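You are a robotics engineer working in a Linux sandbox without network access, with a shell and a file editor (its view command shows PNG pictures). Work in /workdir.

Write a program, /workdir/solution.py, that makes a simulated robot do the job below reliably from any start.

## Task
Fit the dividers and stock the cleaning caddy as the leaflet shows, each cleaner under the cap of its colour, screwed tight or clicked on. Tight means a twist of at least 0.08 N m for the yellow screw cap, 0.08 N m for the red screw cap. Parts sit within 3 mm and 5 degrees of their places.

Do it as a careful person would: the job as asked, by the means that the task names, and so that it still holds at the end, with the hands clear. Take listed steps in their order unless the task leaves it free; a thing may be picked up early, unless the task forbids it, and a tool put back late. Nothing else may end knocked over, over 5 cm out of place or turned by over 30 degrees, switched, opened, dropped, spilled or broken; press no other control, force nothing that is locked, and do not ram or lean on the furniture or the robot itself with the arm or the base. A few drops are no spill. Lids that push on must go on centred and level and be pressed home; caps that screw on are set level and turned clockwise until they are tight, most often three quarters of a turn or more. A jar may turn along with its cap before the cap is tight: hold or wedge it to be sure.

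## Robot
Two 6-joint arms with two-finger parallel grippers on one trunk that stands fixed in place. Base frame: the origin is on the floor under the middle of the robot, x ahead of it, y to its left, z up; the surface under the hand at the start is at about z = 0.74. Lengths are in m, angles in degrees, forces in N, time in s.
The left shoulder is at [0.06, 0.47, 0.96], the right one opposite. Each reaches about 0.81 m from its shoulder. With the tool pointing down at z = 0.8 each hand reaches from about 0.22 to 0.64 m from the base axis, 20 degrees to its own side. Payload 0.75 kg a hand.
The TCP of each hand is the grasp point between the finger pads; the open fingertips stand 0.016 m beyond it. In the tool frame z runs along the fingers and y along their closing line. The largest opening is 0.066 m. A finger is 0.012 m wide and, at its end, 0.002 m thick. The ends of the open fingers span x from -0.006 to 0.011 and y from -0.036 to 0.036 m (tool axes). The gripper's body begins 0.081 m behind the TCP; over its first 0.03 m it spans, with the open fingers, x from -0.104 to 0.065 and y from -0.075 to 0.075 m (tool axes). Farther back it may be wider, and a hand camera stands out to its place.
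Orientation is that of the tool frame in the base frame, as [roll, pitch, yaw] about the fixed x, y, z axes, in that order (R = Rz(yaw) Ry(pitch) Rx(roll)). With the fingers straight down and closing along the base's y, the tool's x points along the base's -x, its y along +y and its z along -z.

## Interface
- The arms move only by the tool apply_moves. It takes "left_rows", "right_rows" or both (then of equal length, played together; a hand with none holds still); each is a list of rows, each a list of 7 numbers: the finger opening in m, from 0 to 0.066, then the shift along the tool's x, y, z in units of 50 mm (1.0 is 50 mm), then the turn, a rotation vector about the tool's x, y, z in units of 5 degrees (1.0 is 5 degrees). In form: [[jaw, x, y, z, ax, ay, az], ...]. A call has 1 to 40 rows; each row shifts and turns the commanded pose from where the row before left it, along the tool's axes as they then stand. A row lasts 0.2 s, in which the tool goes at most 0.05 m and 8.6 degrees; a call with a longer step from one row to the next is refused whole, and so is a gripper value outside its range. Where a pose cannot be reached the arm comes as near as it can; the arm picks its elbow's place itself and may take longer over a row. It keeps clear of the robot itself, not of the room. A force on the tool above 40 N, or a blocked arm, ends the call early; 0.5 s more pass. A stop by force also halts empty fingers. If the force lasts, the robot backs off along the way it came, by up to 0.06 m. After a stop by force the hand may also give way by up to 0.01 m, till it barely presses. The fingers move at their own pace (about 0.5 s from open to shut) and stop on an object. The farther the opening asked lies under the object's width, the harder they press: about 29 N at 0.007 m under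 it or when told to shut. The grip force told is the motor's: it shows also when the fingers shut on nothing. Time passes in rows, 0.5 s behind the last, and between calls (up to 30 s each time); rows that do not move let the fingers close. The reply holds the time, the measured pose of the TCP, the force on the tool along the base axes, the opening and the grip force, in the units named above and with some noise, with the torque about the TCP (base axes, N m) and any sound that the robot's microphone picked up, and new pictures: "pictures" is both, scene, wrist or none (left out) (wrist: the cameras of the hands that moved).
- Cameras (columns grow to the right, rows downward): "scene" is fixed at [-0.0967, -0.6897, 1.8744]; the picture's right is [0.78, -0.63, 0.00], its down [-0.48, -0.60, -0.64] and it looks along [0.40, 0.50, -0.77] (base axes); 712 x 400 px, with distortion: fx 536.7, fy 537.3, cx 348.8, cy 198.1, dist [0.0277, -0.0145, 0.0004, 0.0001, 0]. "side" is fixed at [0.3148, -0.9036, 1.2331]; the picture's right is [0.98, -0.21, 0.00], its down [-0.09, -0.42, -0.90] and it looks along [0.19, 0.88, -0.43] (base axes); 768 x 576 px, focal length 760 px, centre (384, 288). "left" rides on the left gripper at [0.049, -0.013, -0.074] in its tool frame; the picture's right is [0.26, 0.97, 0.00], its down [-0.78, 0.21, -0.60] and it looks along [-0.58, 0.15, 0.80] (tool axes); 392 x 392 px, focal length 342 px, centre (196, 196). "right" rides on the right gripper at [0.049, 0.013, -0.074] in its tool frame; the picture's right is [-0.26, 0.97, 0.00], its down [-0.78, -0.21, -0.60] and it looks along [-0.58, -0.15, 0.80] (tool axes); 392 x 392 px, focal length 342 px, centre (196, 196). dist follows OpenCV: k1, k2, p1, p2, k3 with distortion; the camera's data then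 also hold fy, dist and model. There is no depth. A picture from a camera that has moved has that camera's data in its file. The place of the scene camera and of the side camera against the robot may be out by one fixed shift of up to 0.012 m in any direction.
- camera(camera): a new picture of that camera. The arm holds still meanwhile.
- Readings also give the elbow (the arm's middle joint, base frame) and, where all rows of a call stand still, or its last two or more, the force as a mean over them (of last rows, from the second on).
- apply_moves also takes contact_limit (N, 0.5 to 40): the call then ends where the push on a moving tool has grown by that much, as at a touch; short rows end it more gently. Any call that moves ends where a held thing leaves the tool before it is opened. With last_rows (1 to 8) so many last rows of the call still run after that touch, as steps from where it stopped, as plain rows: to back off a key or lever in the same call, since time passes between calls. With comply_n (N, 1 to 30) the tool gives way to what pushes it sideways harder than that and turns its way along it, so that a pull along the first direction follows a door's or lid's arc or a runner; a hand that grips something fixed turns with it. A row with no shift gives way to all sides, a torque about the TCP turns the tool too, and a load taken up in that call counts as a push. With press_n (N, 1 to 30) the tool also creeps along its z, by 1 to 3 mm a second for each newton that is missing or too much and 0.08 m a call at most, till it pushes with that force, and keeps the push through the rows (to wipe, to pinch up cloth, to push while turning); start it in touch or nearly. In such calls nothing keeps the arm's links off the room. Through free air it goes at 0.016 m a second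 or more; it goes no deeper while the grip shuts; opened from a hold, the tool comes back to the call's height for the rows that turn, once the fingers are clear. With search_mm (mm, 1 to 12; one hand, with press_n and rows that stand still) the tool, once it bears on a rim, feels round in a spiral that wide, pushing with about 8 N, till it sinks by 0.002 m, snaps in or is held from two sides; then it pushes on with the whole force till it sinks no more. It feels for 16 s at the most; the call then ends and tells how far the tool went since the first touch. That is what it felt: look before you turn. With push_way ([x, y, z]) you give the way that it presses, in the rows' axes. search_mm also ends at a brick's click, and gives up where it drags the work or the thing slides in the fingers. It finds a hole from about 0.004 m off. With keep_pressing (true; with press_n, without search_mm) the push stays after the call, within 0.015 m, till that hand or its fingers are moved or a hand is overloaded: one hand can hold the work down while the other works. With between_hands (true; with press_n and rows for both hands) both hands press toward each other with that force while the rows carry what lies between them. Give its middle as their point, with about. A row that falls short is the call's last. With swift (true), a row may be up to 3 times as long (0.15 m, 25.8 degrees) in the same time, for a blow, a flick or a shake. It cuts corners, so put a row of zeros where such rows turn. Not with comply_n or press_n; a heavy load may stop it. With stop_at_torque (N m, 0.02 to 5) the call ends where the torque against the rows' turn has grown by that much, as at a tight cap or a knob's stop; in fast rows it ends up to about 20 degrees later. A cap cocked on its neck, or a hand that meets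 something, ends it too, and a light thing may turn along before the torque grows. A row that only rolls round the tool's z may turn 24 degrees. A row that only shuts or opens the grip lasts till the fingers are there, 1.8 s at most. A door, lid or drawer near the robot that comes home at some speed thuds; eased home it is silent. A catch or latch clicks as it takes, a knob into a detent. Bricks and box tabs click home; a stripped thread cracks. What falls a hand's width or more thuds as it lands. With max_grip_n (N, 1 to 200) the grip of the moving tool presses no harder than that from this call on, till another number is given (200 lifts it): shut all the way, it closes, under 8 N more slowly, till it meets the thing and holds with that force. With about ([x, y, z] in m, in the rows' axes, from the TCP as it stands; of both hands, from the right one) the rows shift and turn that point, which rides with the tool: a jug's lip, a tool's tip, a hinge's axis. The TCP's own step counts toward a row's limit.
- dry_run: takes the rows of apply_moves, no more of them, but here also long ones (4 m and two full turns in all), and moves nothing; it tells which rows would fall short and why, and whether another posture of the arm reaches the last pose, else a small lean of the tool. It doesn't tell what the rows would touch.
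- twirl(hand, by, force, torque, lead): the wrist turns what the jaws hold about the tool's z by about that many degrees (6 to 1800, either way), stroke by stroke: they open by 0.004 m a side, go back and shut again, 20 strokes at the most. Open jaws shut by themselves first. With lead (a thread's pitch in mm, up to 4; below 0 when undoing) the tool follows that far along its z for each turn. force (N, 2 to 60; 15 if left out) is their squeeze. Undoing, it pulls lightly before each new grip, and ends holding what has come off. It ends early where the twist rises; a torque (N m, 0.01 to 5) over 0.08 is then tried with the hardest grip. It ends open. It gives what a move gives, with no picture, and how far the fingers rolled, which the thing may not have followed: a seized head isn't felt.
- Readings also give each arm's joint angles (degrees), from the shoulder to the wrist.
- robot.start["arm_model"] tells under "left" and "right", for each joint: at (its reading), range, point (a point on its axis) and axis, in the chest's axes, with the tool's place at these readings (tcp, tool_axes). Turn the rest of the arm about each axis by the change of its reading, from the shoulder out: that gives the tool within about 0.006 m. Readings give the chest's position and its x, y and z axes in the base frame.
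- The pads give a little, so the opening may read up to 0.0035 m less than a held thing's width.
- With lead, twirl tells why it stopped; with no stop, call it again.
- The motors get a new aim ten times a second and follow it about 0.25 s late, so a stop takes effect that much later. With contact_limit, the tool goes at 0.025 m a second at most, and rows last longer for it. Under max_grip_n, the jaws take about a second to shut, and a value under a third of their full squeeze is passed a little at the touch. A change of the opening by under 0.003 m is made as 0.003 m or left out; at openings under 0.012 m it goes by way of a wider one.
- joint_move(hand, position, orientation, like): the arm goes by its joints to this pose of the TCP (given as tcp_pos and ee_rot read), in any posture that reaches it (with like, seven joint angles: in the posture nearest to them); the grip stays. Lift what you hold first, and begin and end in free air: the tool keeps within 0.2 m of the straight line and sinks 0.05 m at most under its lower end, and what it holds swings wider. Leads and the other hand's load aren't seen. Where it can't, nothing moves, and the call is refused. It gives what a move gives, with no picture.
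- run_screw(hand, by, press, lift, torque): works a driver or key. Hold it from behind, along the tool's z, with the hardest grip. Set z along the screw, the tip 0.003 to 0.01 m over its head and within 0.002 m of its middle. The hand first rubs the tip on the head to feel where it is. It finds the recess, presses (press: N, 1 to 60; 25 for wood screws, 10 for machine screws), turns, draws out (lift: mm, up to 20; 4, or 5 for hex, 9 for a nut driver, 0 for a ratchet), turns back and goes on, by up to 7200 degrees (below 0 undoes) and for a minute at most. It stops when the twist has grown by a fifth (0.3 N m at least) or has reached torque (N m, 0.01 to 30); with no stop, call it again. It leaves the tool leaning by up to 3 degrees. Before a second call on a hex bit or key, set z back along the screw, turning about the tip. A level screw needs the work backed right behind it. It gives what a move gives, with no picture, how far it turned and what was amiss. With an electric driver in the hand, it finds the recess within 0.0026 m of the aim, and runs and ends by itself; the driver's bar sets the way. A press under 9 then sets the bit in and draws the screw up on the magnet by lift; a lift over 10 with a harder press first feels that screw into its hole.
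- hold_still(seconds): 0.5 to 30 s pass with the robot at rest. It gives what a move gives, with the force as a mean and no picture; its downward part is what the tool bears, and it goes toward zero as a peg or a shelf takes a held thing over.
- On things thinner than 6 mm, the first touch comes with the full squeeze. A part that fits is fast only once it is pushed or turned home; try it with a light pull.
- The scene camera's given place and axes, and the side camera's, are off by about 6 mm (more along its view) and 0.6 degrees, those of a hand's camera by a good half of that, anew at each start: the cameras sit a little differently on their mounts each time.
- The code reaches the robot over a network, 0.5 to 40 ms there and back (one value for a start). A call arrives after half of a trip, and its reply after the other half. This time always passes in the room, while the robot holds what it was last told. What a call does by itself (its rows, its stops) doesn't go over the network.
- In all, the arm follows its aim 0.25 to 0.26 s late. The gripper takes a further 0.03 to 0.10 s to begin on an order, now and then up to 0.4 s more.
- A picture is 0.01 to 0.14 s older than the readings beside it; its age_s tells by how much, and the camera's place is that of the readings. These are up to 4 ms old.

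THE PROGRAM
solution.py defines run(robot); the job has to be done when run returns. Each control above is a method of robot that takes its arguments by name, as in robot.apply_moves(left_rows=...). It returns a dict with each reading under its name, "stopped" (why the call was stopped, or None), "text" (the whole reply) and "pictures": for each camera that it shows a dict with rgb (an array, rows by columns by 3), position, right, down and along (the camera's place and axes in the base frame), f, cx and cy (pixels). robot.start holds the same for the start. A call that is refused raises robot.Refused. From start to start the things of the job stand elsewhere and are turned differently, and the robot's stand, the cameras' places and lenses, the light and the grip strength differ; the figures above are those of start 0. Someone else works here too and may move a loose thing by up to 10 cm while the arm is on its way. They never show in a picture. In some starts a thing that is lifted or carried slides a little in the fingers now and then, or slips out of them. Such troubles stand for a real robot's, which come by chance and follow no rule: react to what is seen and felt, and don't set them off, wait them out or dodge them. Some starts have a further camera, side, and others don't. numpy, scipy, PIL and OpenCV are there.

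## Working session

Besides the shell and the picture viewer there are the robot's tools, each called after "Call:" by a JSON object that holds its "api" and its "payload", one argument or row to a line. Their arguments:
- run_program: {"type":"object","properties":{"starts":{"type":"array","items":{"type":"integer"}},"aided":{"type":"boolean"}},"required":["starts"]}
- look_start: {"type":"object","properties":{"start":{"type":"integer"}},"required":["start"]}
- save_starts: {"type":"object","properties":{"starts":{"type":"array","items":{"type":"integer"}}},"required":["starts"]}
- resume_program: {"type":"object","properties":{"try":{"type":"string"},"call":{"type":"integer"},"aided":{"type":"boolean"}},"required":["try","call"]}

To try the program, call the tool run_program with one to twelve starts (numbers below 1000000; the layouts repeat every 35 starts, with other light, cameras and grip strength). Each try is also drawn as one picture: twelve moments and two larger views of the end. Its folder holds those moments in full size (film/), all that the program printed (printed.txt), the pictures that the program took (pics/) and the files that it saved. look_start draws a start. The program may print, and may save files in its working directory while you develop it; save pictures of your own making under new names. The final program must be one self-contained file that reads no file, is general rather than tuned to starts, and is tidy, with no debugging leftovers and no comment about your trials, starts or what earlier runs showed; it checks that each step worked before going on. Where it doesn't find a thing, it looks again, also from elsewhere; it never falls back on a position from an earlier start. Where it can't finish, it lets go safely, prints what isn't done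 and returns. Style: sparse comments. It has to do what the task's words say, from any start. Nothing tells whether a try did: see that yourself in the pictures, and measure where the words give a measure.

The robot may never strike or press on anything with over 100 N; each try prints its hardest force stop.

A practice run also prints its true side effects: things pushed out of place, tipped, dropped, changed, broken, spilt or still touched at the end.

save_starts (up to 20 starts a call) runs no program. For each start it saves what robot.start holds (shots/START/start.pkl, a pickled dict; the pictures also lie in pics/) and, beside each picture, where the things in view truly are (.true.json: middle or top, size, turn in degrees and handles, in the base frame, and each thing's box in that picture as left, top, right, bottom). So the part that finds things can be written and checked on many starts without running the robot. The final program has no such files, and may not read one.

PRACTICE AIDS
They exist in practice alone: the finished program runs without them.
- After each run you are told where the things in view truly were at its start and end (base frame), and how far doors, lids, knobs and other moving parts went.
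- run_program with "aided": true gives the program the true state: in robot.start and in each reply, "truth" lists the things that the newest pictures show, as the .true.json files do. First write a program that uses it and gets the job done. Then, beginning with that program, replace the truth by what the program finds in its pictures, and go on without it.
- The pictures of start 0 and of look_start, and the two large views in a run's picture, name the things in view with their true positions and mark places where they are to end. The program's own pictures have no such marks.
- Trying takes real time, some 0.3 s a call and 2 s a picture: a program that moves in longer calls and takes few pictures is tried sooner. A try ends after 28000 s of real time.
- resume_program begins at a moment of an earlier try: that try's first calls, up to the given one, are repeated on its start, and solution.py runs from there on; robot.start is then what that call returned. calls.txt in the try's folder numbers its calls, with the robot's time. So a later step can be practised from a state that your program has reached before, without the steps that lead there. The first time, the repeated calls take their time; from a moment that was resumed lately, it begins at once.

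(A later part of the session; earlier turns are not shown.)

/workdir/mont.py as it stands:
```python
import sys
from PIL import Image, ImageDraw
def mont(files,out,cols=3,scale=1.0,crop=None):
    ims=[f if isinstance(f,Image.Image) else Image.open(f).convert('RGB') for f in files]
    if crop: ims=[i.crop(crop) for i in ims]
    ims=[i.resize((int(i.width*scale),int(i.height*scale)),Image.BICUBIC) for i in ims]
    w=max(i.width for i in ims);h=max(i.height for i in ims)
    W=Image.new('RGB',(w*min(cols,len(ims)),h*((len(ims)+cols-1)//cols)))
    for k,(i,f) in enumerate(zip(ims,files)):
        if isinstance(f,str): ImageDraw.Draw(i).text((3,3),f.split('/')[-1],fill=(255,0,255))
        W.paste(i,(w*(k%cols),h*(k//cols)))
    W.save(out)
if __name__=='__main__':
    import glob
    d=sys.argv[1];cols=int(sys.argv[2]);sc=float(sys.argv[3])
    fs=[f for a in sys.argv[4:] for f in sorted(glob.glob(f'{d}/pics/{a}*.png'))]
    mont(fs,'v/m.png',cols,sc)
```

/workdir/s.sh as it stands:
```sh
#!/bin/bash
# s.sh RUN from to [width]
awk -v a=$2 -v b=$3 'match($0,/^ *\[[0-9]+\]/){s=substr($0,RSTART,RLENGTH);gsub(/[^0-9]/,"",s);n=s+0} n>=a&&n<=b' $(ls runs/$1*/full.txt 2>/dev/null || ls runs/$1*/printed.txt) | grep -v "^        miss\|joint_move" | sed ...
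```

```bash
cd /workdir && cat src/g_body.py
```

```text
FAST, STEADY, SLOW = 0.04, 0.025, 0.008
OPEN = 0.066


class Trouble(Exception):
    pass


def raised(T, dz):
    return frame(T[:3, 3] + UP * dz, T[:3, :3])


@lru_cache(maxsize=None)
def skin(solid, pitch):
    """Points spread over a solid's surface."""
    corners, points = solid.verts, []
    for a, b, c in corners[ConvexHull(corners).simplices]:
        n = int(max(norm(a - b), norm(b - c), norm(c - a)) / pitch) + 1
        points += [a + (b - a) * i / n + (c - a) * j / n for i in range(n + 1) for j in range(n + 1 - i)]
    points = np.vstack([corners, points])
    return points[np.unique(np.rint(points / pitch * 1.5), axis=0, return_index=True)[1]]


@lru_cache(maxsize=None)
def hand_skin(jaw, pitch=0.009):
    return np.vstack([skin(s, pitch) for s in finger_shapes(jaw, False)] + [skin(s, 0.02) for s in GRIPPER])


class Body(Scene):
    """Moving and looking."""

    def __init__(self, robot):
        super().__init__(robot.start)
        self.robot, self.heard = robot, ""

    def call(self, control, **arguments):
        try:
            reply = getattr(self.robot, control)(**arguments)
        except self.robot.Refused as refusal:
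            raise Trouble(f"{control} was refused: {refusal}")
        self.heard += str(reply.get("heard", ""))
        for arm in self.arms:
            arm.sense(reply)
        return reply

    def snap(self, arm):
        return self.robot.camera(camera=arm.name)["pictures"][arm.name]

    def shoot(self, arm):
        pic = Picture(self.snap(arm), arm.gains)
        arm.took(pic)
        return pic

    def look(self, arm, focus):
        return self.observe(arm, self.shoot(arm), self.known(), focus)

    def bones(self, arm, T):
        """Balls that cover the forearm, the hand and its load: their centres and radii."""
        q, y = arm.joints(T, -4 * DEG), max(arm.jaw, arm.width) / MM / 2
        points = arm.chain(arm.q if q is None else q)[1]
        balls = np.array([(3, y, 0, 19), (3, -y, 0, 19), (0, y + 17, -40, 28), (0, -y - 17, -40, 28),
                          (0, 45, -90, 42), (0, -45, -90, 42), (42, 0, -90, 30),
                          (-45, 0, -130, 40), (-90, 0, -125, 38), (0, 0, -150, 45)]) * MM
        balls = np.vstack([balls, np.insert(self.load_skin(arm, 0.03), 3, 0.008, axis=1)])
        fore = np.c_[np.linspace(points[2], points[3], 6), np.full(6, 0.05)]
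        return np.vstack([np.c_[carry(T, balls[:, :3]), balls[:, 3]], fore])

    def other(self, arm):
        return self.left if arm is self.right else self.right

    def apart(self, arm, T, balls=None):
        other = self.other(arm)
        a, b = self.bones(arm, T), self.bones(other, other.where()) if balls is None else balls
        return (np.linalg.norm(a[:, None, :3] - b[:, :3], axis=2) - a[:, 3:] - b[:, 3]).min()

    def room(self, points, skip):
        """How near the points come to any thing."""
        least = min(0.04, KEEP_OUT.distance(points))
        for thing in self.known() + ([] if self.rack.pose is None else [self.tray]):
            if thing in skip:
                continue
            near = carry(inv(thing.where()), points)
            near = near[np.linalg.norm(near - thing.middle, axis=1) < thing.radius + least]
            for solid in thing.solids if len(near) else ():
                least = min(least, solid.distance(near))
        return least

    def load_of(self, arm):
        return [thing for thing in self.known() if thing.rides_on(arm)]

    def load_skin(self, arm, pitch):
        poses = {thing: inv(arm.where()) @ thing.where() for thing in self.load_of(arm)}
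        points = [carry(T, skin(solid, pitch)) for thing, T in poses.items() for solid in thing.solids]
        return np.vstack([np.zeros((0, 3))] + points)

    def clearance(self, arm, T):
        """Room around the hand and its load in free travel; trays are allowed for by height alone."""
        hand = hand_skin(round(arm.width if arm.held else arm.jaw, 3))
        points = carry(T, np.vstack([hand, self.load_skin(arm, 0.015)]))
        return min(self.room(points, self.load_of(arm)), points[:, 2].min() - TABLE - 0.015)

    @staticmethod
    def route(arm, goals, pace, start=None):
        """A joint path through the goals, along straight lines where the joints allow; None if out of range."""
        q = arm.q if start is None else start
        path, T = [], arm.reached(q)
        for goal in goals:
            end = arm.joints(goal, -3 * DEG)
            if end is None:
                return None
            rough = arm.side * (end[0] - q[0] - end[5] + q[5])
            change = goal[:3, :3] @ T[:3, :3].T
            turn = rough + wrap(heading(change) - rough)
            rest, shift = rotvec(about(2, -turn) @ change), goal[:3, 3] - T[:3, 3]
            n = int(max(norm(shift), np.hypot(turn, norm(rest)) / 3.5) / pace) + 1
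            line = [arm.joints(frame(T[:3, 3] + f * shift, about(2, f * turn) @ rot(f * rest) @ T[:3, :3]), -5 * DEG)
                    for f in np.arange(1, n + 1) / n]
            if any(step is None for step in line) or np.abs(np.diff([q] + line, axis=0)).max() > 25 * DEG:
                line = list(np.linspace(q, end, int(norm((end - q) * LEVERS) / pace) + 2)[1:])
            path, T, q = path + line, goal, end
        return path

    def follow(self, paths, free=True):
        """Lead the arms along their joint paths."""
        before = {arm: arm.q for arm in paths}
        rows = {arm: arm.rows(path) for arm, path in paths.items()}
        count = max(map(len, rows.values()))
        rows = {arm: np.array(own + [[arm.jaw] + [0] * 6] * (count - len(own))) for arm, own in rows.items()}
        for first in range(0, count, 40):
            part = {arm.name + "_rows": own[first:first + 40].tolist() for arm, own in rows.items()}
            reply = self.call("apply_moves", **part)
            stopped = reply["stopped"] or ("out of reach" if "out of reach" in reply["text"] else None)
            if stopped:
                for arm in paths:
                    arm.aim = arm.read
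                raise Trouble(f"stopped on the way: {stopped}")
        for arm in self.arms:
            if arm.slipped():
                raise Trouble(f"the {arm.held.name} has slipped")
        for arm in paths if free else ():
            arm.learn(before[arm])

    def move(self, arm, *goals, pace=STEADY, free=True):
        path = self.route(arm, goals, pace)
        if path is None:
            raise Trouble(f"the {arm.name} hand does not reach that far")
        self.follow({arm: path}, free)

    def settle(self, arm, goal, point=(0, 0, 0), within=MM, tries=4):
        """Come down anew until this point of the tool is at its place; the joints stop a little at random."""
        for k in range(tries):
            miss = carry(goal, point) - carry(arm.where(), point)
            if norm(miss[:2]) < within * (1 + k / 8) and abs(miss[2]) < 3.5 * MM:
                return
            self.move(arm, self.drawn_in(arm, raised(goal, 0.007)), goal, pace=0.005)

    @staticmethod
    def drawn_in(arm, T):
        """The pose itself if it is in reach, else the nearest such pose toward the shoulder."""
        inward = (arm.shoulder - T[:3, 3]) * (1, 1, 0)
        for step in np.arange(0, 0.16, 0.01):
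            near = frame(T[:3, 3] + step * inward / norm(inward), T[:3, :3])
            if arm.joints(near) is not None:
                return near
        return T

    def leaned(self, arm, T, pivot):
        """The pose itself if it is in reach, else the pose tipped about the pivot until it is."""
        axis = about(2, self.bearing(arm, pivot))[:, 1]
        for angle in np.arange(0, 12) * DEG:
            near = frame(pivot, rot(-angle * axis)) @ frame(-pivot) @ T
            if arm.joints(near, -DEG) is not None:
                return near
        return T

    def way_to(self, arm, goal, start=None):
        """A joint path to the goal over everything in between."""
        here, best = arm.reached(arm.q if start is None else start), None
        pace, margin = (STEADY, 0.028) if arm.held else (FAST, 0.018)  # a load may have slid down in the fingers
        at_ends = min(margin, self.clearance(arm, here) - MM, self.clearance(arm, goal) - MM)

        def wanted(T):
            return margin if min(norm((T - end)[:2, 3]) for end in (here, goal)) > 0.03 else at_ends

        for rise in (None, 0, 0.02, 0.04, 0.07, 0.1, 0.14):
            level = max(here[2, 3], goal[2, 3]) + (rise or 0)
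            vias = [self.drawn_in(arm, raised(T, level - T[2, 3])) for T in (here, goal) if level > T[2, 3] + MM]
            path = self.route(arm, ([] if rise is None else vias) + [goal], pace, start)
            if path:
                spare = min(self.clearance(arm, T) - wanted(T) for T in map(arm.reached, path))
                if spare >= 0:
                    return path
                if best is None or spare > best[0] + 2 * MM:
                    best = spare, path
        if best is None:
            raise Trouble(f"the {arm.name} hand has no way to go")
        return best[1]

    def way_past(self, arm, goal):
        """A way to the goal past the other arm, if need be round by the arm's own side; None if there is none."""
        path = self.way_to(arm, goal)
        if self.brushes(arm, path):
            path = self.way_to(arm, self.home(arm))
            path = path + self.way_to(arm, goal, path[-1])
        return None if self.brushes(arm, path) else path

    def travel(self, arm, goal):
        """Go to the goal, at half speed near the other arm; that one goes home if it is in the way."""
        path, other, eased = self.way_past(arm, goal), self.other(arm), [arm.q]
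        if path is None:
            self.follow({other: self.way_to(other, self.home(other))})
        for q in path or self.way_to(arm, goal):
            eased += [(eased[-1] + q) / 2, q] if self.apart(arm, arm.reached(q)) < 0.05 else [q]
        self.follow({arm: eased[1:]})

    def brushes(self, arm, path):
        return min(self.apart(arm, arm.reached(q)) for q in path) < min(0.029, self.apart(arm, arm.where()) - MM)

    def back_off(self, arm, height):
        """Rise after a push or a stop."""
        goal = self.drawn_in(arm, raised(arm.where(), height))
        if arm.joints(goal, -3 * DEG) is None:
            goal = arm.reached(np.clip(arm.q - (0, height / LEVERS[1], 0, 0, 0, 0), LOWEST, HIGHEST))
        self.move(arm, goal, pace=0.015, free=False)
        self.take_aim(arm)

    def take_aim(self, arm):
        """Give the motors a known aim, where the arm stands."""
        arm.aim = arm.chain(arm.q - arm.rest(arm.q))[0]
        self.call("joint_move", hand=arm.name, position=arm.aim[:3, 3].tolist(),
                  orientation=Rotation.from_matrix(arm.aim[:3, :3]).as_euler("xyz", degrees=True).tolist(),
                  like=np.degrees(np.insert(arm.q, 2, 0)).tolist())

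    def jaws(self, arm, opening, **options):
        arm.jaw = float(np.clip(opening, 0, OPEN))
        return self.call("apply_moves", **{arm.name + "_rows": [[arm.jaw, 0, 0, 0, 0, 0, 0]]}, **options)

    @staticmethod
    def vantages(arm, target, yaw, lean, distance, swing):
        """Poses in reach whose camera has the target in the middle, each with its distance from the wish."""
        options = [(abs(turn) + abs(tip) + 90 * abs(scale - 1), turn, tip, scale) for turn, tip, scale in product(
            range(-swing, swing + 1, 15), range(-30, 41, 10), (1, 0.85, 1.15, 1.3, 1.5, 0.7))]
        for cost, turn, tip, scale in sorted(options, key=lambda option: option[0]):
            R = pointing(yaw + turn * DEG, lean + tip * DEG)
            T = frame(target - R @ carry(arm.camera.pose, UP * distance * scale), R)
            if T[2, 3] > TABLE + 0.08 and arm.joints(T, 6 * DEG) is not None:
                yield cost, T

    def first_clear(self, arm, options, works=(), passes=()):
        """The first pose that has room, clear of where the other hand works and passes, and a way past the former."""
        works, passes = ([self.bones(self.other(arm), T) for T in poses] for poses in (works, passes))
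        cut_off = []
        for _, T in options:
            homeward = (self.home(arm) - T)[:3, 3]
            way = [(frame(f * homeward) @ T, balls, 0.032 - 0.03 * f) for f in (0, 0.2, 0.4) for balls in works]
            way += [(T, balls, 0.032) for balls in passes]
            if all(self.apart(arm, P, balls) > least for P, balls, least in way) and self.clearance(arm, T) > 0.03:
                if not works or self.way_past(arm, T):
                    return T
                cut_off.append(T)
                if len(cut_off) == 8:
                    break
        if not cut_off:
            raise Trouble(f"the {arm.name} camera has no place to look from")
        return cut_off[0]

    def vantage(self, arm, target, yaw, lean, distance):
        return self.first_clear(arm, self.vantages(arm, target, yaw, lean, distance, 60))

    @staticmethod
    def bearing(arm, point):
        return np.arctan2(*(point - arm.shoulder)[1::-1])

    @staticmethod
    def home(arm):
        return frame((0.3, -0.33 * arm.side, 1.0), pointing(arm.side * 25 * DEG))
```

```bash
cd /workdir && ./s.sh 050_start4053 589 630 190 | grep -v '^\[' | head -40; cat ov.py; ls runs/050_start4053/ov | awk '{n=$0+0} n>=589 && n<=630' | tr '\n' ' '
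```

```text
 [600] right sees purple_cap:0.94 yellow_cap:0.90 blue_cap:0.97 green_cap:0.96 red_cap:1.00 orange_cap:0.83 green_shak:0.96 short_divi:0.82 caddy:0.43 orange_can:0.57
 [602] right sees red_bottle:0.79 blue_can:0.80 purple_sha:0.43
grip purple shaker [ 0.00 0.00 76.00] cost 6 [180.00 -0.00 -135.00]
 [604] right sees purple_sha:0.20
trouble: the purple shaker is not where it was
 TRUE purple shaker [0.517, -0.313, 0.771] yaw=52.0 tilt=90 foot_top_z=[0.735, 0.807]
 TRUE purple shaker lid [0.448, 0.092, 0.751] yaw=-90.0 tilt=0 foot_top_z=[0.744, 0.759]
 [615] right sees purple_cap:0.94 yellow_cap:0.91 blue_cap:0.97 green_cap:0.93 red_cap:1.00 orange_cap:0.80 green_shak:0.98 short_divi:0.88 caddy:0.44 orange_can:0.57
 [617] right sees red_bottle:0.85 blue_can:0.82 purple_sha:0.46
grip purple shaker [ 0.00 0.00 76.00] cost 12 [-180.00 0.02 135.00]
 [619] right sees red_bottle:0.80 purple_sha:0.02
trouble: the purple shaker is not where it was
 TRUE purple shaker [0.517, -0.313, 0.771] yaw=52.0 tilt=90 foot_top_z=[0.735, 0.807]
 TRUE purple shaker lid [0.448, 0.092, 0.751] yaw=-90.0 tilt=0 foot_top_z=[0.744, 0.759]
 [630] right sees purple_cap:0.97 yellow_cap:0.86 blue_cap:0.97 green_cap:0.96 red_cap:1.00 orange_cap:0.80 green_shak:0.96 short_divi:0.85 caddy:0.42 orange_can:0.59
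import sys,glob
from mont import mont
d=glob.glob('runs/'+sys.argv[1]+'*')[0];cols=int(sys.argv[2]);sc=float(sys.argv[3])
fs=[]
for a in sys.argv[4:]:
    if '-' in a:
        lo,hi=map(int,a.split('-'));fs+=[f for f in sorted(glob.glob(d+'/ov/*.jpg')) if lo<=int(f.split('/')[-1][:3])<=hi]
    else: fs+=glob.glob(f'{d}/ov/{int(a):03d}*.jpg')
mont(fs,'v/m.png',cols,sc)
600r.jpg 602r.jpg 604r.jpg 615r.jpg 617r.jpg 619r.jpg 630r.jpg 
```

```bash
cd /workdir && cat src/f_scene.py
```

```text
FAIR_FIT, GOOD_FIT, CLEAR_FIT = 0.32, 0.42, 0.6
PLAINNESS = {"screw cap": 0, "push cap": 0, "bottle": 1, "caddy": 2, "can": 3, "shaker": 3, "divider": 4}
# how far a guess may be off in height, lean and heading
LEEWAY = {"caddy": (0.2, 0.1, 8), "divider": (1, 0.7, 8), "rack": (0.5, 0.2, 6), "bottle": (1.5, 0.2, 12),
          "fallen": (5, 6, 8)}
DEBUG = False  # dbg


class Scene:
    """The things of the job, and what the hands' cameras tell about them."""

    def __init__(self, start):
        belief = self.belief = Belief()
        self.left, self.right = Arm(belief, "left", start), Arm(belief, "right", start)
        self.arms = (self.left, self.right)
        self.caddy = Thing(belief, "caddy", "caddy", "white", caddy_shape())
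        self.dividers = [Thing(belief, "long divider", "divider", "teal", long_shape())] + [
            Thing(belief, f"short divider {k}", "divider", "teal", short_shape()) for k in (1, 2)]
        self.cleaners = [Thing(belief, f"{colour} {kind}", kind, colour, CLEANER_SHAPES[kind](colour))
                         for colour, kind, _, _ in STOCK]
        self.caps = [Thing(belief, f"{colour} cap", "screw cap" if kind == "bottle" else "push cap", colour,
                           cap_shape(colour, *CAP_SIZES[kind])) for colour, kind, _, _ in STOCK]
        self.rack = Thing(belief, "rack", "rack", "teal", rack_shape(dict(zip(self.dividers, CLIPS))))
        self.tray = Thing(belief, "tray", "tray", "none", tray_shape())
        self.tray.put(np.eye(4), np.zeros(6), self.rack)
        self.things = [self.caddy] + self.dividers + self.cleaners + self.caps

    def known(self):
        return [thing for thing in self.things if thing.pose is not None]

    def cap_on(self, thing):
        return next((cap for cap in self.caps if cap.parent is thing), None)

    @staticmethod
    def loose(things):
        return [thing for thing in things if thing.parent is None]

    def racked(self):
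        return [divider for divider in self.loose(self.dividers) if not divider.fallen]

    def pieces(self, C, without=None, toward=None):
        """The solids that a camera at C may see; with toward, only those in line with that thing."""
        back = inv(C)
        pieces = [("stand", ROBOT_STAND, back)]
        for thing in self.known():
            T = back @ thing.where()
            if thing is not without and (toward is None or self.in_line(C[:3, 3], thing, toward)):
                pieces += [(thing.name, solid, T) for solid in thing.solids]
        for arm in self.arms:
            T = back @ arm.where()
            if arm.fingers is not without:
                own = norm(C[:3, 3] - arm.camera.where()[:3, 3]) < MM
                solids = finger_shapes(round(arm.width, 4), False) + ([] if own else GRIPPER)
                pieces += [(arm.name, solid, T) for solid in solids]
        return pieces

    @staticmethod
    def in_line(eye, a, b):
        u, v = a.centre() - eye, b.centre() - eye
        apart = np.arccos(np.clip(u @ v / norm(u) / norm(v), -1, 1))
        return apart < np.arcsin(min(1, a.radius / norm(u))) + np.arcsin(min(1, b.radius / norm(v))) + 0.1

    def fit(self, arm, pic, node, within=None):
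        T, G, S = self.belief.between(arm.camera, node)
        others = self.pieces(arm.camera.where(), node, node if isinstance(node, Thing) else None)
        return G, S, trace(pic, node, T, S, others, within)

    def fit_fingers(self, arm, pic):
        arm.fingers.solids = finger_shapes(round(arm.width, 4), True)
        return self.fit(arm, pic, arm.fingers)

    @staticmethod
    def in_view(arm, pic, thing):
        Q = carry(inv(arm.camera.where()), thing.centre())
        margin = thing.radius / max(Q[2], 0.05) * pic.focal[0] * 0.7
        return Q[2] > 0.03 and norm(Q) < 0.65 and pic.inside(pic.project(Q[None]), -margin)[0]

    def observe(self, arm, pic, things, focus):
        """Refine the things' poses from a picture, the plainest first; returns the share found of each outline."""
        shares, eye = {}, arm.camera.where()[:3, 3]
        queue = [thing for thing in things if thing.pose is not None and self.in_view(arm, pic, thing)]
        queue.sort(key=lambda thing: (PLAINNESS[thing.kind], norm(thing.centre() - eye)))
        for last in (False, True):
            waiting, queue = queue, []
            for thing in waiting:
                fitted = thing.fast and thing in self.dividers
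                if fitted and (self.caddy in queue or shares.get(self.caddy, 1) < GOOD_FIT):
                    queue.append(thing)  # its few borders are easily mistaken while the caddy is in doubt
                    continue
                G, S, fit = self.fit(arm, pic, thing)
                if fit is None or self.mistakable(arm, thing, S):
                    continue
                if fit.share < CLEAR_FIT:
                    if not last:
                        queue.append(thing)
                        continue
                    if fit.points < 30 or fitted or self.hidden(arm, pic, thing):
                        continue
                    if thing in [self.cap_on(sought) or sought for sought in focus]:
                        G, S, fit = self.refit(arm, pic, thing, fit) or (G, S, fit)
                if fit.share > GOOD_FIT:
                    self.belief.fuse(G, S, fit._replace(information=fit.information * ramp(fit.share, 0.35, 0.8)))
                shares[thing], thing.doubted = fit.share, fit.share < (GOOD_FIT if thing.doubted else 0.15)
        return shares

    def mistakable(self, arm, thing, S):
        """Whether a divider's place is so uncertain that its neighbour could be taken for it."""
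        across = arm.camera.where()[:3, :3].T @ thing.where()[:3, 1]
        return thing in self.dividers and across @ S[:3, :3] @ across > 0.011 ** 2

    def hidden(self, arm, pic, thing):
        return (thing is not self.caddy and not thing.rides_on(arm)
                and self.filled(arm.camera.where(), pic, thing, thing.where())[0] < 0.25)

    def refit(self, arm, pic, thing, poor):
        """A clearly better fit on the idea that the thing has been pushed, or has slid in the fingers."""
        saved, moved = self.belief.P.copy(), thing.parent if thing.fast else thing
        if moved.parent in self.arms:
            moved.slide(1)
        elif moved.parent in self.cleaners:
            moved.loosen(spread(3, 3, 4, 0))
        else:
            moved.loosen(spread(6, 1, 3 if moved.kind == "divider" else 0.5, 4))
        G, S, fit = self.fit(arm, pic, thing)
        if fit and fit.share > max(0.52, poor.share + 0.25) and fit.points > 0.6 * poor.points:
            print('   refit',thing.name,'%.2f -> %.2f'%(poor.share,fit.share),fit.step/U)  # dbg
            return G, S, fit
        self.belief.P = saved

    @staticmethod
    def on_level(C, pic, uv, z):
        rays = pic.rays(uv) @ C[:3, :3].T
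        return C[:3, 3] + rays * ((z - C[2, 3]) / np.minimum(rays[:, 2], -0.05))[:, None]

    @staticmethod
    def silhouette(C, pic, thing, pose, paint, grow=0):
        mask, T = np.zeros(pic.rgb.shape[:2], np.uint8), inv(C) @ pose
        for solid in thing.solids:
            Q = carry(T, solid.verts)
            if solid.paint == paint and Q[:, 2].min() > 0.01:
                cv2.fillConvexPoly(mask, cv2.convexHull(np.rint(pic.project(Q)).astype(np.int32)), 1)
        return cv2.dilate(mask, np.ones((2 * grow + 1,) * 2, np.uint8)) > 0

    def unclaimed(self, C, pic, thing):
        """Where the picture has the thing's paint and no other known thing accounts for it."""
        mask = pic.paint[thing.paint] > 0.5
        for other in self.known():
            if other is not thing and any(solid.paint == thing.paint for solid in other.solids):
                mask &= ~self.silhouette(C, pic, other, other.where(), thing.paint, 3)
        return mask

    def blob_guesses(self, C, pic, thing):
        mask, foot, guesses = self.unclaimed(C, pic, thing), TABLE + TRAY, []
        _, labels, stats, _ = cv2.connectedComponentsWithStats(mask.astype(np.uint8), connectivity=4)
        for k in 1 + np.flatnonzero(stats[1:, cv2.CC_STAT_AREA] > 120):
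            blob, options = np.argwhere(labels == k)[:, ::-1], []
            for level in (0.15, 0.3, 0.45, 0.6, 0.75) if thing in self.cleaners else (0.55,):
                points = self.on_level(C, pic, blob, foot + level * thing.height)[:, :2]
                centre, yaw = points.mean(0), 0.0
                if thing.kind == "divider":
                    along = np.linalg.eigh(np.cov(points.T))[1][:, 1]
                    ends = np.percentile((points - centre) @ along, [1, 99])
                    slant = thing.height * abs((centre - C[:2, 3]) @ along) / (C[2, 3] - foot - level * thing.height)
                    if not 0.55 < np.ptp(ends) / (2 * thing.half[0] + slant) < 1.2:
                        continue
                    centre, yaw = centre + along * ends.mean(), np.arctan2(along[1], along[0])
                if 0.15 < centre[0] < (0.77 if thing.kind == "divider" else 0.72) and abs(centre[1]) < 0.65:
                    shape = self.silhouette(C, pic, thing, standing(*centre, foot, yaw), thing.paint)
                    covered, area = (shape & mask).sum(), shape.sum()
                    if covered > (0.07 if thing in self.cleaners else 0.15) * area and len(blob) < 1.8 * area:
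                        options.append((covered - 0.2 * area, centre, yaw))
            if options:
                _, centre, yaw = max(options, key=lambda option: option[0])
                guesses += [(standing(*centre, foot, yaw + turn * DEG), blob)
                            for turn in ((0, 30, -30) if thing.kind == "bottle" else (0,))]
        return guesses

    def lying_guesses(self, C, pic, cleaner):
        """Lay a cleaner, either way round, along each patch of its paint, or along two that its label may part."""
        mask, level = self.unclaimed(C, pic, cleaner), TABLE + TRAY + cleaner.half[0]
        _, labels, stats, _ = cv2.connectedComponentsWithStats(cv2.medianBlur(mask.astype(np.uint8), 5))
        large = [k for k in 1 + np.argsort(-stats[1:, cv2.CC_STAT_AREA])[:4] if stats[k, cv2.CC_STAT_AREA] > 300]
        for pair in combinations_with_replacement(large, 2):
            blob = np.argwhere(np.isin(labels, pair))[:, ::-1]
            centre, sides, angle = cv2.minAreaRect(np.float32(self.on_level(C, pic, blob, level)[:, :2]))
            if 0.8 < max(sides) / cleaner.painted < 1.8 and min(sides) < 0.09 and 0.15 < centre[0] < 0.75:
                for yaw in np.radians([angle, angle + 180]) + np.pi / 2 * (sides[1] > sides[0]):
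                    yield lying(*centre, level, yaw) @ frame(-UP * cleaner.painted / 2), blob

    def fallen_guesses(self, C, pic, cleaner, upright):
        """A cleaner that has fallen may lie; and standing or lying, it may be propped on its tray's rim."""
        def propped(T, turn):
            return frame(5 * MM * UP) @ T @ frame(cleaner.middle, rot(turn)) @ frame(-cleaner.middle)

        flat = list(self.lying_guesses(C, pic, cleaner))
        return (flat + [(propped(T, (0, slope * DEG, 0)), blob) for T, blob in flat for slope in (10, -10)]
                + [(propped(T, np.eye(3)[axis] * slope * DEG), blob)
                   for T, blob in upright for axis, slope in product((0, 1), (15, -15))])

    def rack_guesses(self, C, pic):
        """Slide the rack's shape, at many headings, over each large patch of its paint."""
        mask, foot, peaks = self.unclaimed(C, pic, self.rack), TABLE + TRAY, []
        vote = (np.where(mask, 1, -1) * (1 - pic.paint["dark"])).astype(np.float32)
        vote = cv2.copyMakeBorder(cv2.resize(vote, None, fx=0.5, fy=0.5, interpolation=cv2.INTER_AREA), *[24] * 4, 0)
        _, _, stats, middles = cv2.connectedComponentsWithStats(mask.astype(np.uint8))
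        last = self.rack.pose
        yaws = np.arange(0, 360, 12) * DEG if last is None else heading(last) + np.arange(-36, 37, 12) * DEG
        for uv in middles[1:][stats[1:, cv2.CC_STAT_AREA] > 700]:
            for yaw in yaws:
                at = uv
                for _ in range(2):
                    pose = standing(*self.on_level(C, pic, at, foot + 0.03)[0, :2], foot, yaw)
                    shape = self.silhouette(C, pic, self.rack, pose, "teal")[::2, ::2].astype(np.float32)
                    _, score, _, shift = cv2.minMaxLoc(cv2.matchTemplate(vote, shape, cv2.TM_CCORR))
                    at = at + 2 * (np.array(shift) - 24)
                peaks.append((score, standing(*self.on_level(C, pic, at, foot + 0.03)[0, :2], foot, yaw)))
        peaks.sort(key=lambda peak: -peak[0])
        return [(T, np.argwhere(mask & self.silhouette(C, pic, self.rack, T, "teal", 20))[:, ::-1])
                for score, T in peaks[:3] if score > 300]

    def caddy_guesses(self, C, pic):
        """Slide the rim's shape, at many headings, over a map of all that is not table."""
        pitch, corner = 4 * MM, np.array([0.05, -0.6])
        cells = np.stack(np.meshgrid(np.arange(190), np.arange(300), indexing="ij"), -1)
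        Q = carry(inv(C), np.dstack([corner + cells * pitch, np.full(cells.shape[:2], TABLE + CADDY_RIM)]))
        uv = pic.project(np.maximum(Q, (-9, -9, 0.01)).reshape(-1, 3)).reshape(cells.shape)
        solid = pic.paint["white"]
        if any(thing.parent is self.caddy for thing in self.known()):
            solid = np.max([solid] + [pic.paint[name] for name in HUES], axis=0)
        seen = pic.inside(uv) * (1 - sample(pic.paint["dark"], uv))
        top = (seen * (sample(solid, uv) - 0.5)).astype(np.float32)
        offsets = np.stack(np.meshgrid(*[np.arange(-38, 39) * pitch] * 2, indexing="ij"), -1)
        peaks, last = [], 0 if self.caddy.pose is None else heading(self.caddy.where())
        for yaw in last + np.radians(np.arange(-90, 90, 10)):
            out = (np.abs(offsets @ about(2, yaw)[:2, :2]) - (0.105, 0.069)).max(-1)
            inner, ring = out < 0, (out > 0.008) & (out < 0.032)
            score = cv2.filter2D(top, -1, inner / inner.sum() - ring / ring.sum(), borderType=cv2.BORDER_CONSTANT)
            score[int((0.68 - corner[0]) / pitch):] = -1
            cell = np.unravel_index(score.argmax(), score.shape)
            peaks.append((score.max(), standing(*(corner + np.array(cell) * pitch), TABLE, yaw)))
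        peaks.sort(key=lambda peak: -peak[0])
        return [(T, None) for score, T in peaks[:4] if score > 0.3]

    def filled(self, C, pic, thing, pose):
        """How much of the thing shows at this pose, and the share of that which has its paint; labels are left out."""
        T = inv(C) @ pose
        corners = pic.project(np.maximum(np.vstack([carry(T, solid.verts) for solid in thing.solids]), (-9, -9, 0.02)))
        uv = np.stack(np.meshgrid(*np.linspace(corners.min(0), corners.max(0), 30).T), -1).reshape(-1, 2)
        rays = pic.rays(uv)
        which, depth = cast([(thing.name, solid, T) for solid in thing.solids], rays)
        uv, rays, depth, which = (a[which >= 0] for a in (uv, rays, depth, which))
        shown = pic.inside(uv, 0) & (cast(self.pieces(C, thing, thing), rays)[1] > depth)
        plain = shown & (np.array([solid.paint for solid in thing.solids])[which] == thing.paint)
        if thing in self.cleaners:
            plain &= carry(inv(T), rays * depth[:, None])[:, 2] > 0.68 * thing.height
        if plain.sum() < 5:
            return shown.sum() / max(len(shown), 1), 0.0
        painted = sample(pic.paint[thing.paint], uv[None, plain]) > (0.5 if thing is self.caddy else 0.2)
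        return shown.mean(), painted.mean()

    def find(self, arm, pic, thing):
        """Search a picture for a thing, wherever it may stand; a cleaner that has got lost may have fallen."""
        C, best = arm.camera.where(), None
        before, saved = (thing.pose, thing.parent), self.belief.P.copy()
        guesses = (self.caddy_guesses(C, pic) if thing is self.caddy
                   else self.rack_guesses(C, pic) if thing is self.rack else self.blob_guesses(C, pic, thing))
        if thing in self.cleaners and thing.pose is not None:
            guesses += self.fallen_guesses(C, pic, thing, guesses)
        for T, blob in guesses:
            fallen = tilt(T) > DEG
            sigmas = spread(50, *LEEWAY.get("fallen" if fallen else thing.kind, (2, 0.2, 0.5)))
            thing.put(T, sigmas)
            G, S, fit = self.fit(arm, pic, thing, within=12)
            if fit is None or fit.points < (100 if thing in (self.caddy, self.rack) else 25):
                continue
            thing.pose = C @ nudge(inv(C) @ T, fit.step)
            shown, fill = self.filled(C, pic, thing, thing.pose)
            fill = ramp(fill, 0.7, 0.9) if thing in self.caps else ramp(fill, 0.55, 0.8)
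            merit = fit.share * ramp(shown, 0.45, 0.65) * fill * (0.72 if fallen else 1)
            if blob is not None:
                merit *= self.silhouette(C, pic, thing, thing.pose, thing.paint, 2)[blob[:, 1], blob[:, 0]].mean() ** 2
            if DEBUG: print('      ',thing.name,thing.pose[:3,3],'share %.2f n %d shown %.2f fill %.2f merit %.2f'%(fit.share,fit.points,shown,fill,merit),self.crowded(thing))  # dbg
            if merit > (best[0] if best else 0.42) and not self.crowded(thing):
                best = merit, T, sigmas, thing.pose, fit
        if best is None:
            (thing.pose, thing.parent), self.belief.P = before, saved
            return False
        # start anew from the fitted place, so that the guess's own error is not laid to the arm
        _, guess, sigmas, found, fit = best
        sight, turn = found[:3, 3] - C[:3, 3], about(2, heading(found @ inv(guess)))
        thing.put(frame(C[:3, 3] + sight * (guess - C)[2, 3] / sight[2], turn @ guess[:3, :3]), sigmas)
        T, G, S = self.belief.between(arm.camera, thing)
        self.belief.fuse(G, S, fit._replace(step=gap(T, inv(C) @ found)))
        thing.doubted = False
        return True

    def crowded(self, thing):
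        """Whether this pose would put the thing and another loose one in the same place."""
        for other in self.known():
            if other is not thing and other.parent is None and not other.doubted:
                for a, b in ((thing, other), (other, thing)):
                    if a in self.cleaners and a.lies():
                        continue
                    if (np.abs(carry(inv(a.where()), b.centre())[:2]) < a.half + 0.3 * b.half.min()).all():
                        return True
        return False

    def label_side(self, arm, pic):
        """+1 if the picture shows the label where the caddy's pose has it, -1 if opposite, 0 if it cannot tell."""
        C, T = arm.camera.where(), self.caddy.where()
        for side in (1, -1):
            patch = carry(T, MM * np.array(block(np.arange(-38, 39, 4), (-70 * side,), np.arange(20, 45, 4))))
            sight = C[:3, 3] - patch.mean(0)
            if -side * T[:3, 1] @ sight < 0.17 * norm(sight):
                continue
            Q = carry(inv(C), patch)
            distance = np.linalg.norm(Q, axis=1)
            uv = pic.project(Q)
            shown = pic.inside(uv) & (cast(self.pieces(C), Q / distance[:, None])[1] > distance - 3 * MM)
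            if shown.mean() > 0.35:
                teal, white = (sample(pic.paint[name], uv[None, shown]).mean() for name in ("teal", "white"))
                return side if teal > 0.25 else -side if teal < 0.04 and white > 0.5 else 0
        return 0
```

```bash
cd /workdir && python3 ov.py 050_start4053 2 1 602 604 617 619; cat t61.py; ls runs/050_start4053/ck*
```

```text
exec(open('lib.py').read())
# t61.py RUN ck colour calls : find with DEBUG
DEBUG=True
r,ck,col=sys.argv[1:4];L=load_log('runs/'+r);ims=[]
for n in map(int,sys.argv[4:]):
    _,job=load_ck(f'{r}/ck_{ck}.pkl');cl=[t for t in job.cleaners if t.paint==col][0];name=L[n][1]['camera'];arm=getattr(job,name)
    m=max(k for k in range(n) if L[k][0]=='apply_moves')
    for a in job.arms: a.sense(L[m][2])
    pic=Picture(L[n][2]['pictures'][name],arm.gains);arm.took(pic);cl.pose=standing(.5,-.8,TABLE)
    print(n,len(job.lying_guesses(arm.camera.where(),pic,cl)));sh=job.study(arm,pic,[cl]).get(cl,0);print('  ->',sh,cl.centre()/MM,cl.pose[:3,2])
runs/050_start4053/ck_000.pkl
runs/050_start4053/ck_012.pkl
runs/050_start4053/ck_050.pkl
runs/050_start4053/ck_202.pkl
runs/050_start4053/ck_353.pkl
runs/050_start4053/ck_477.pkl
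runs/050_start4053/ck_575.pkl
runs/050_start4053/ck_718.pkl
```

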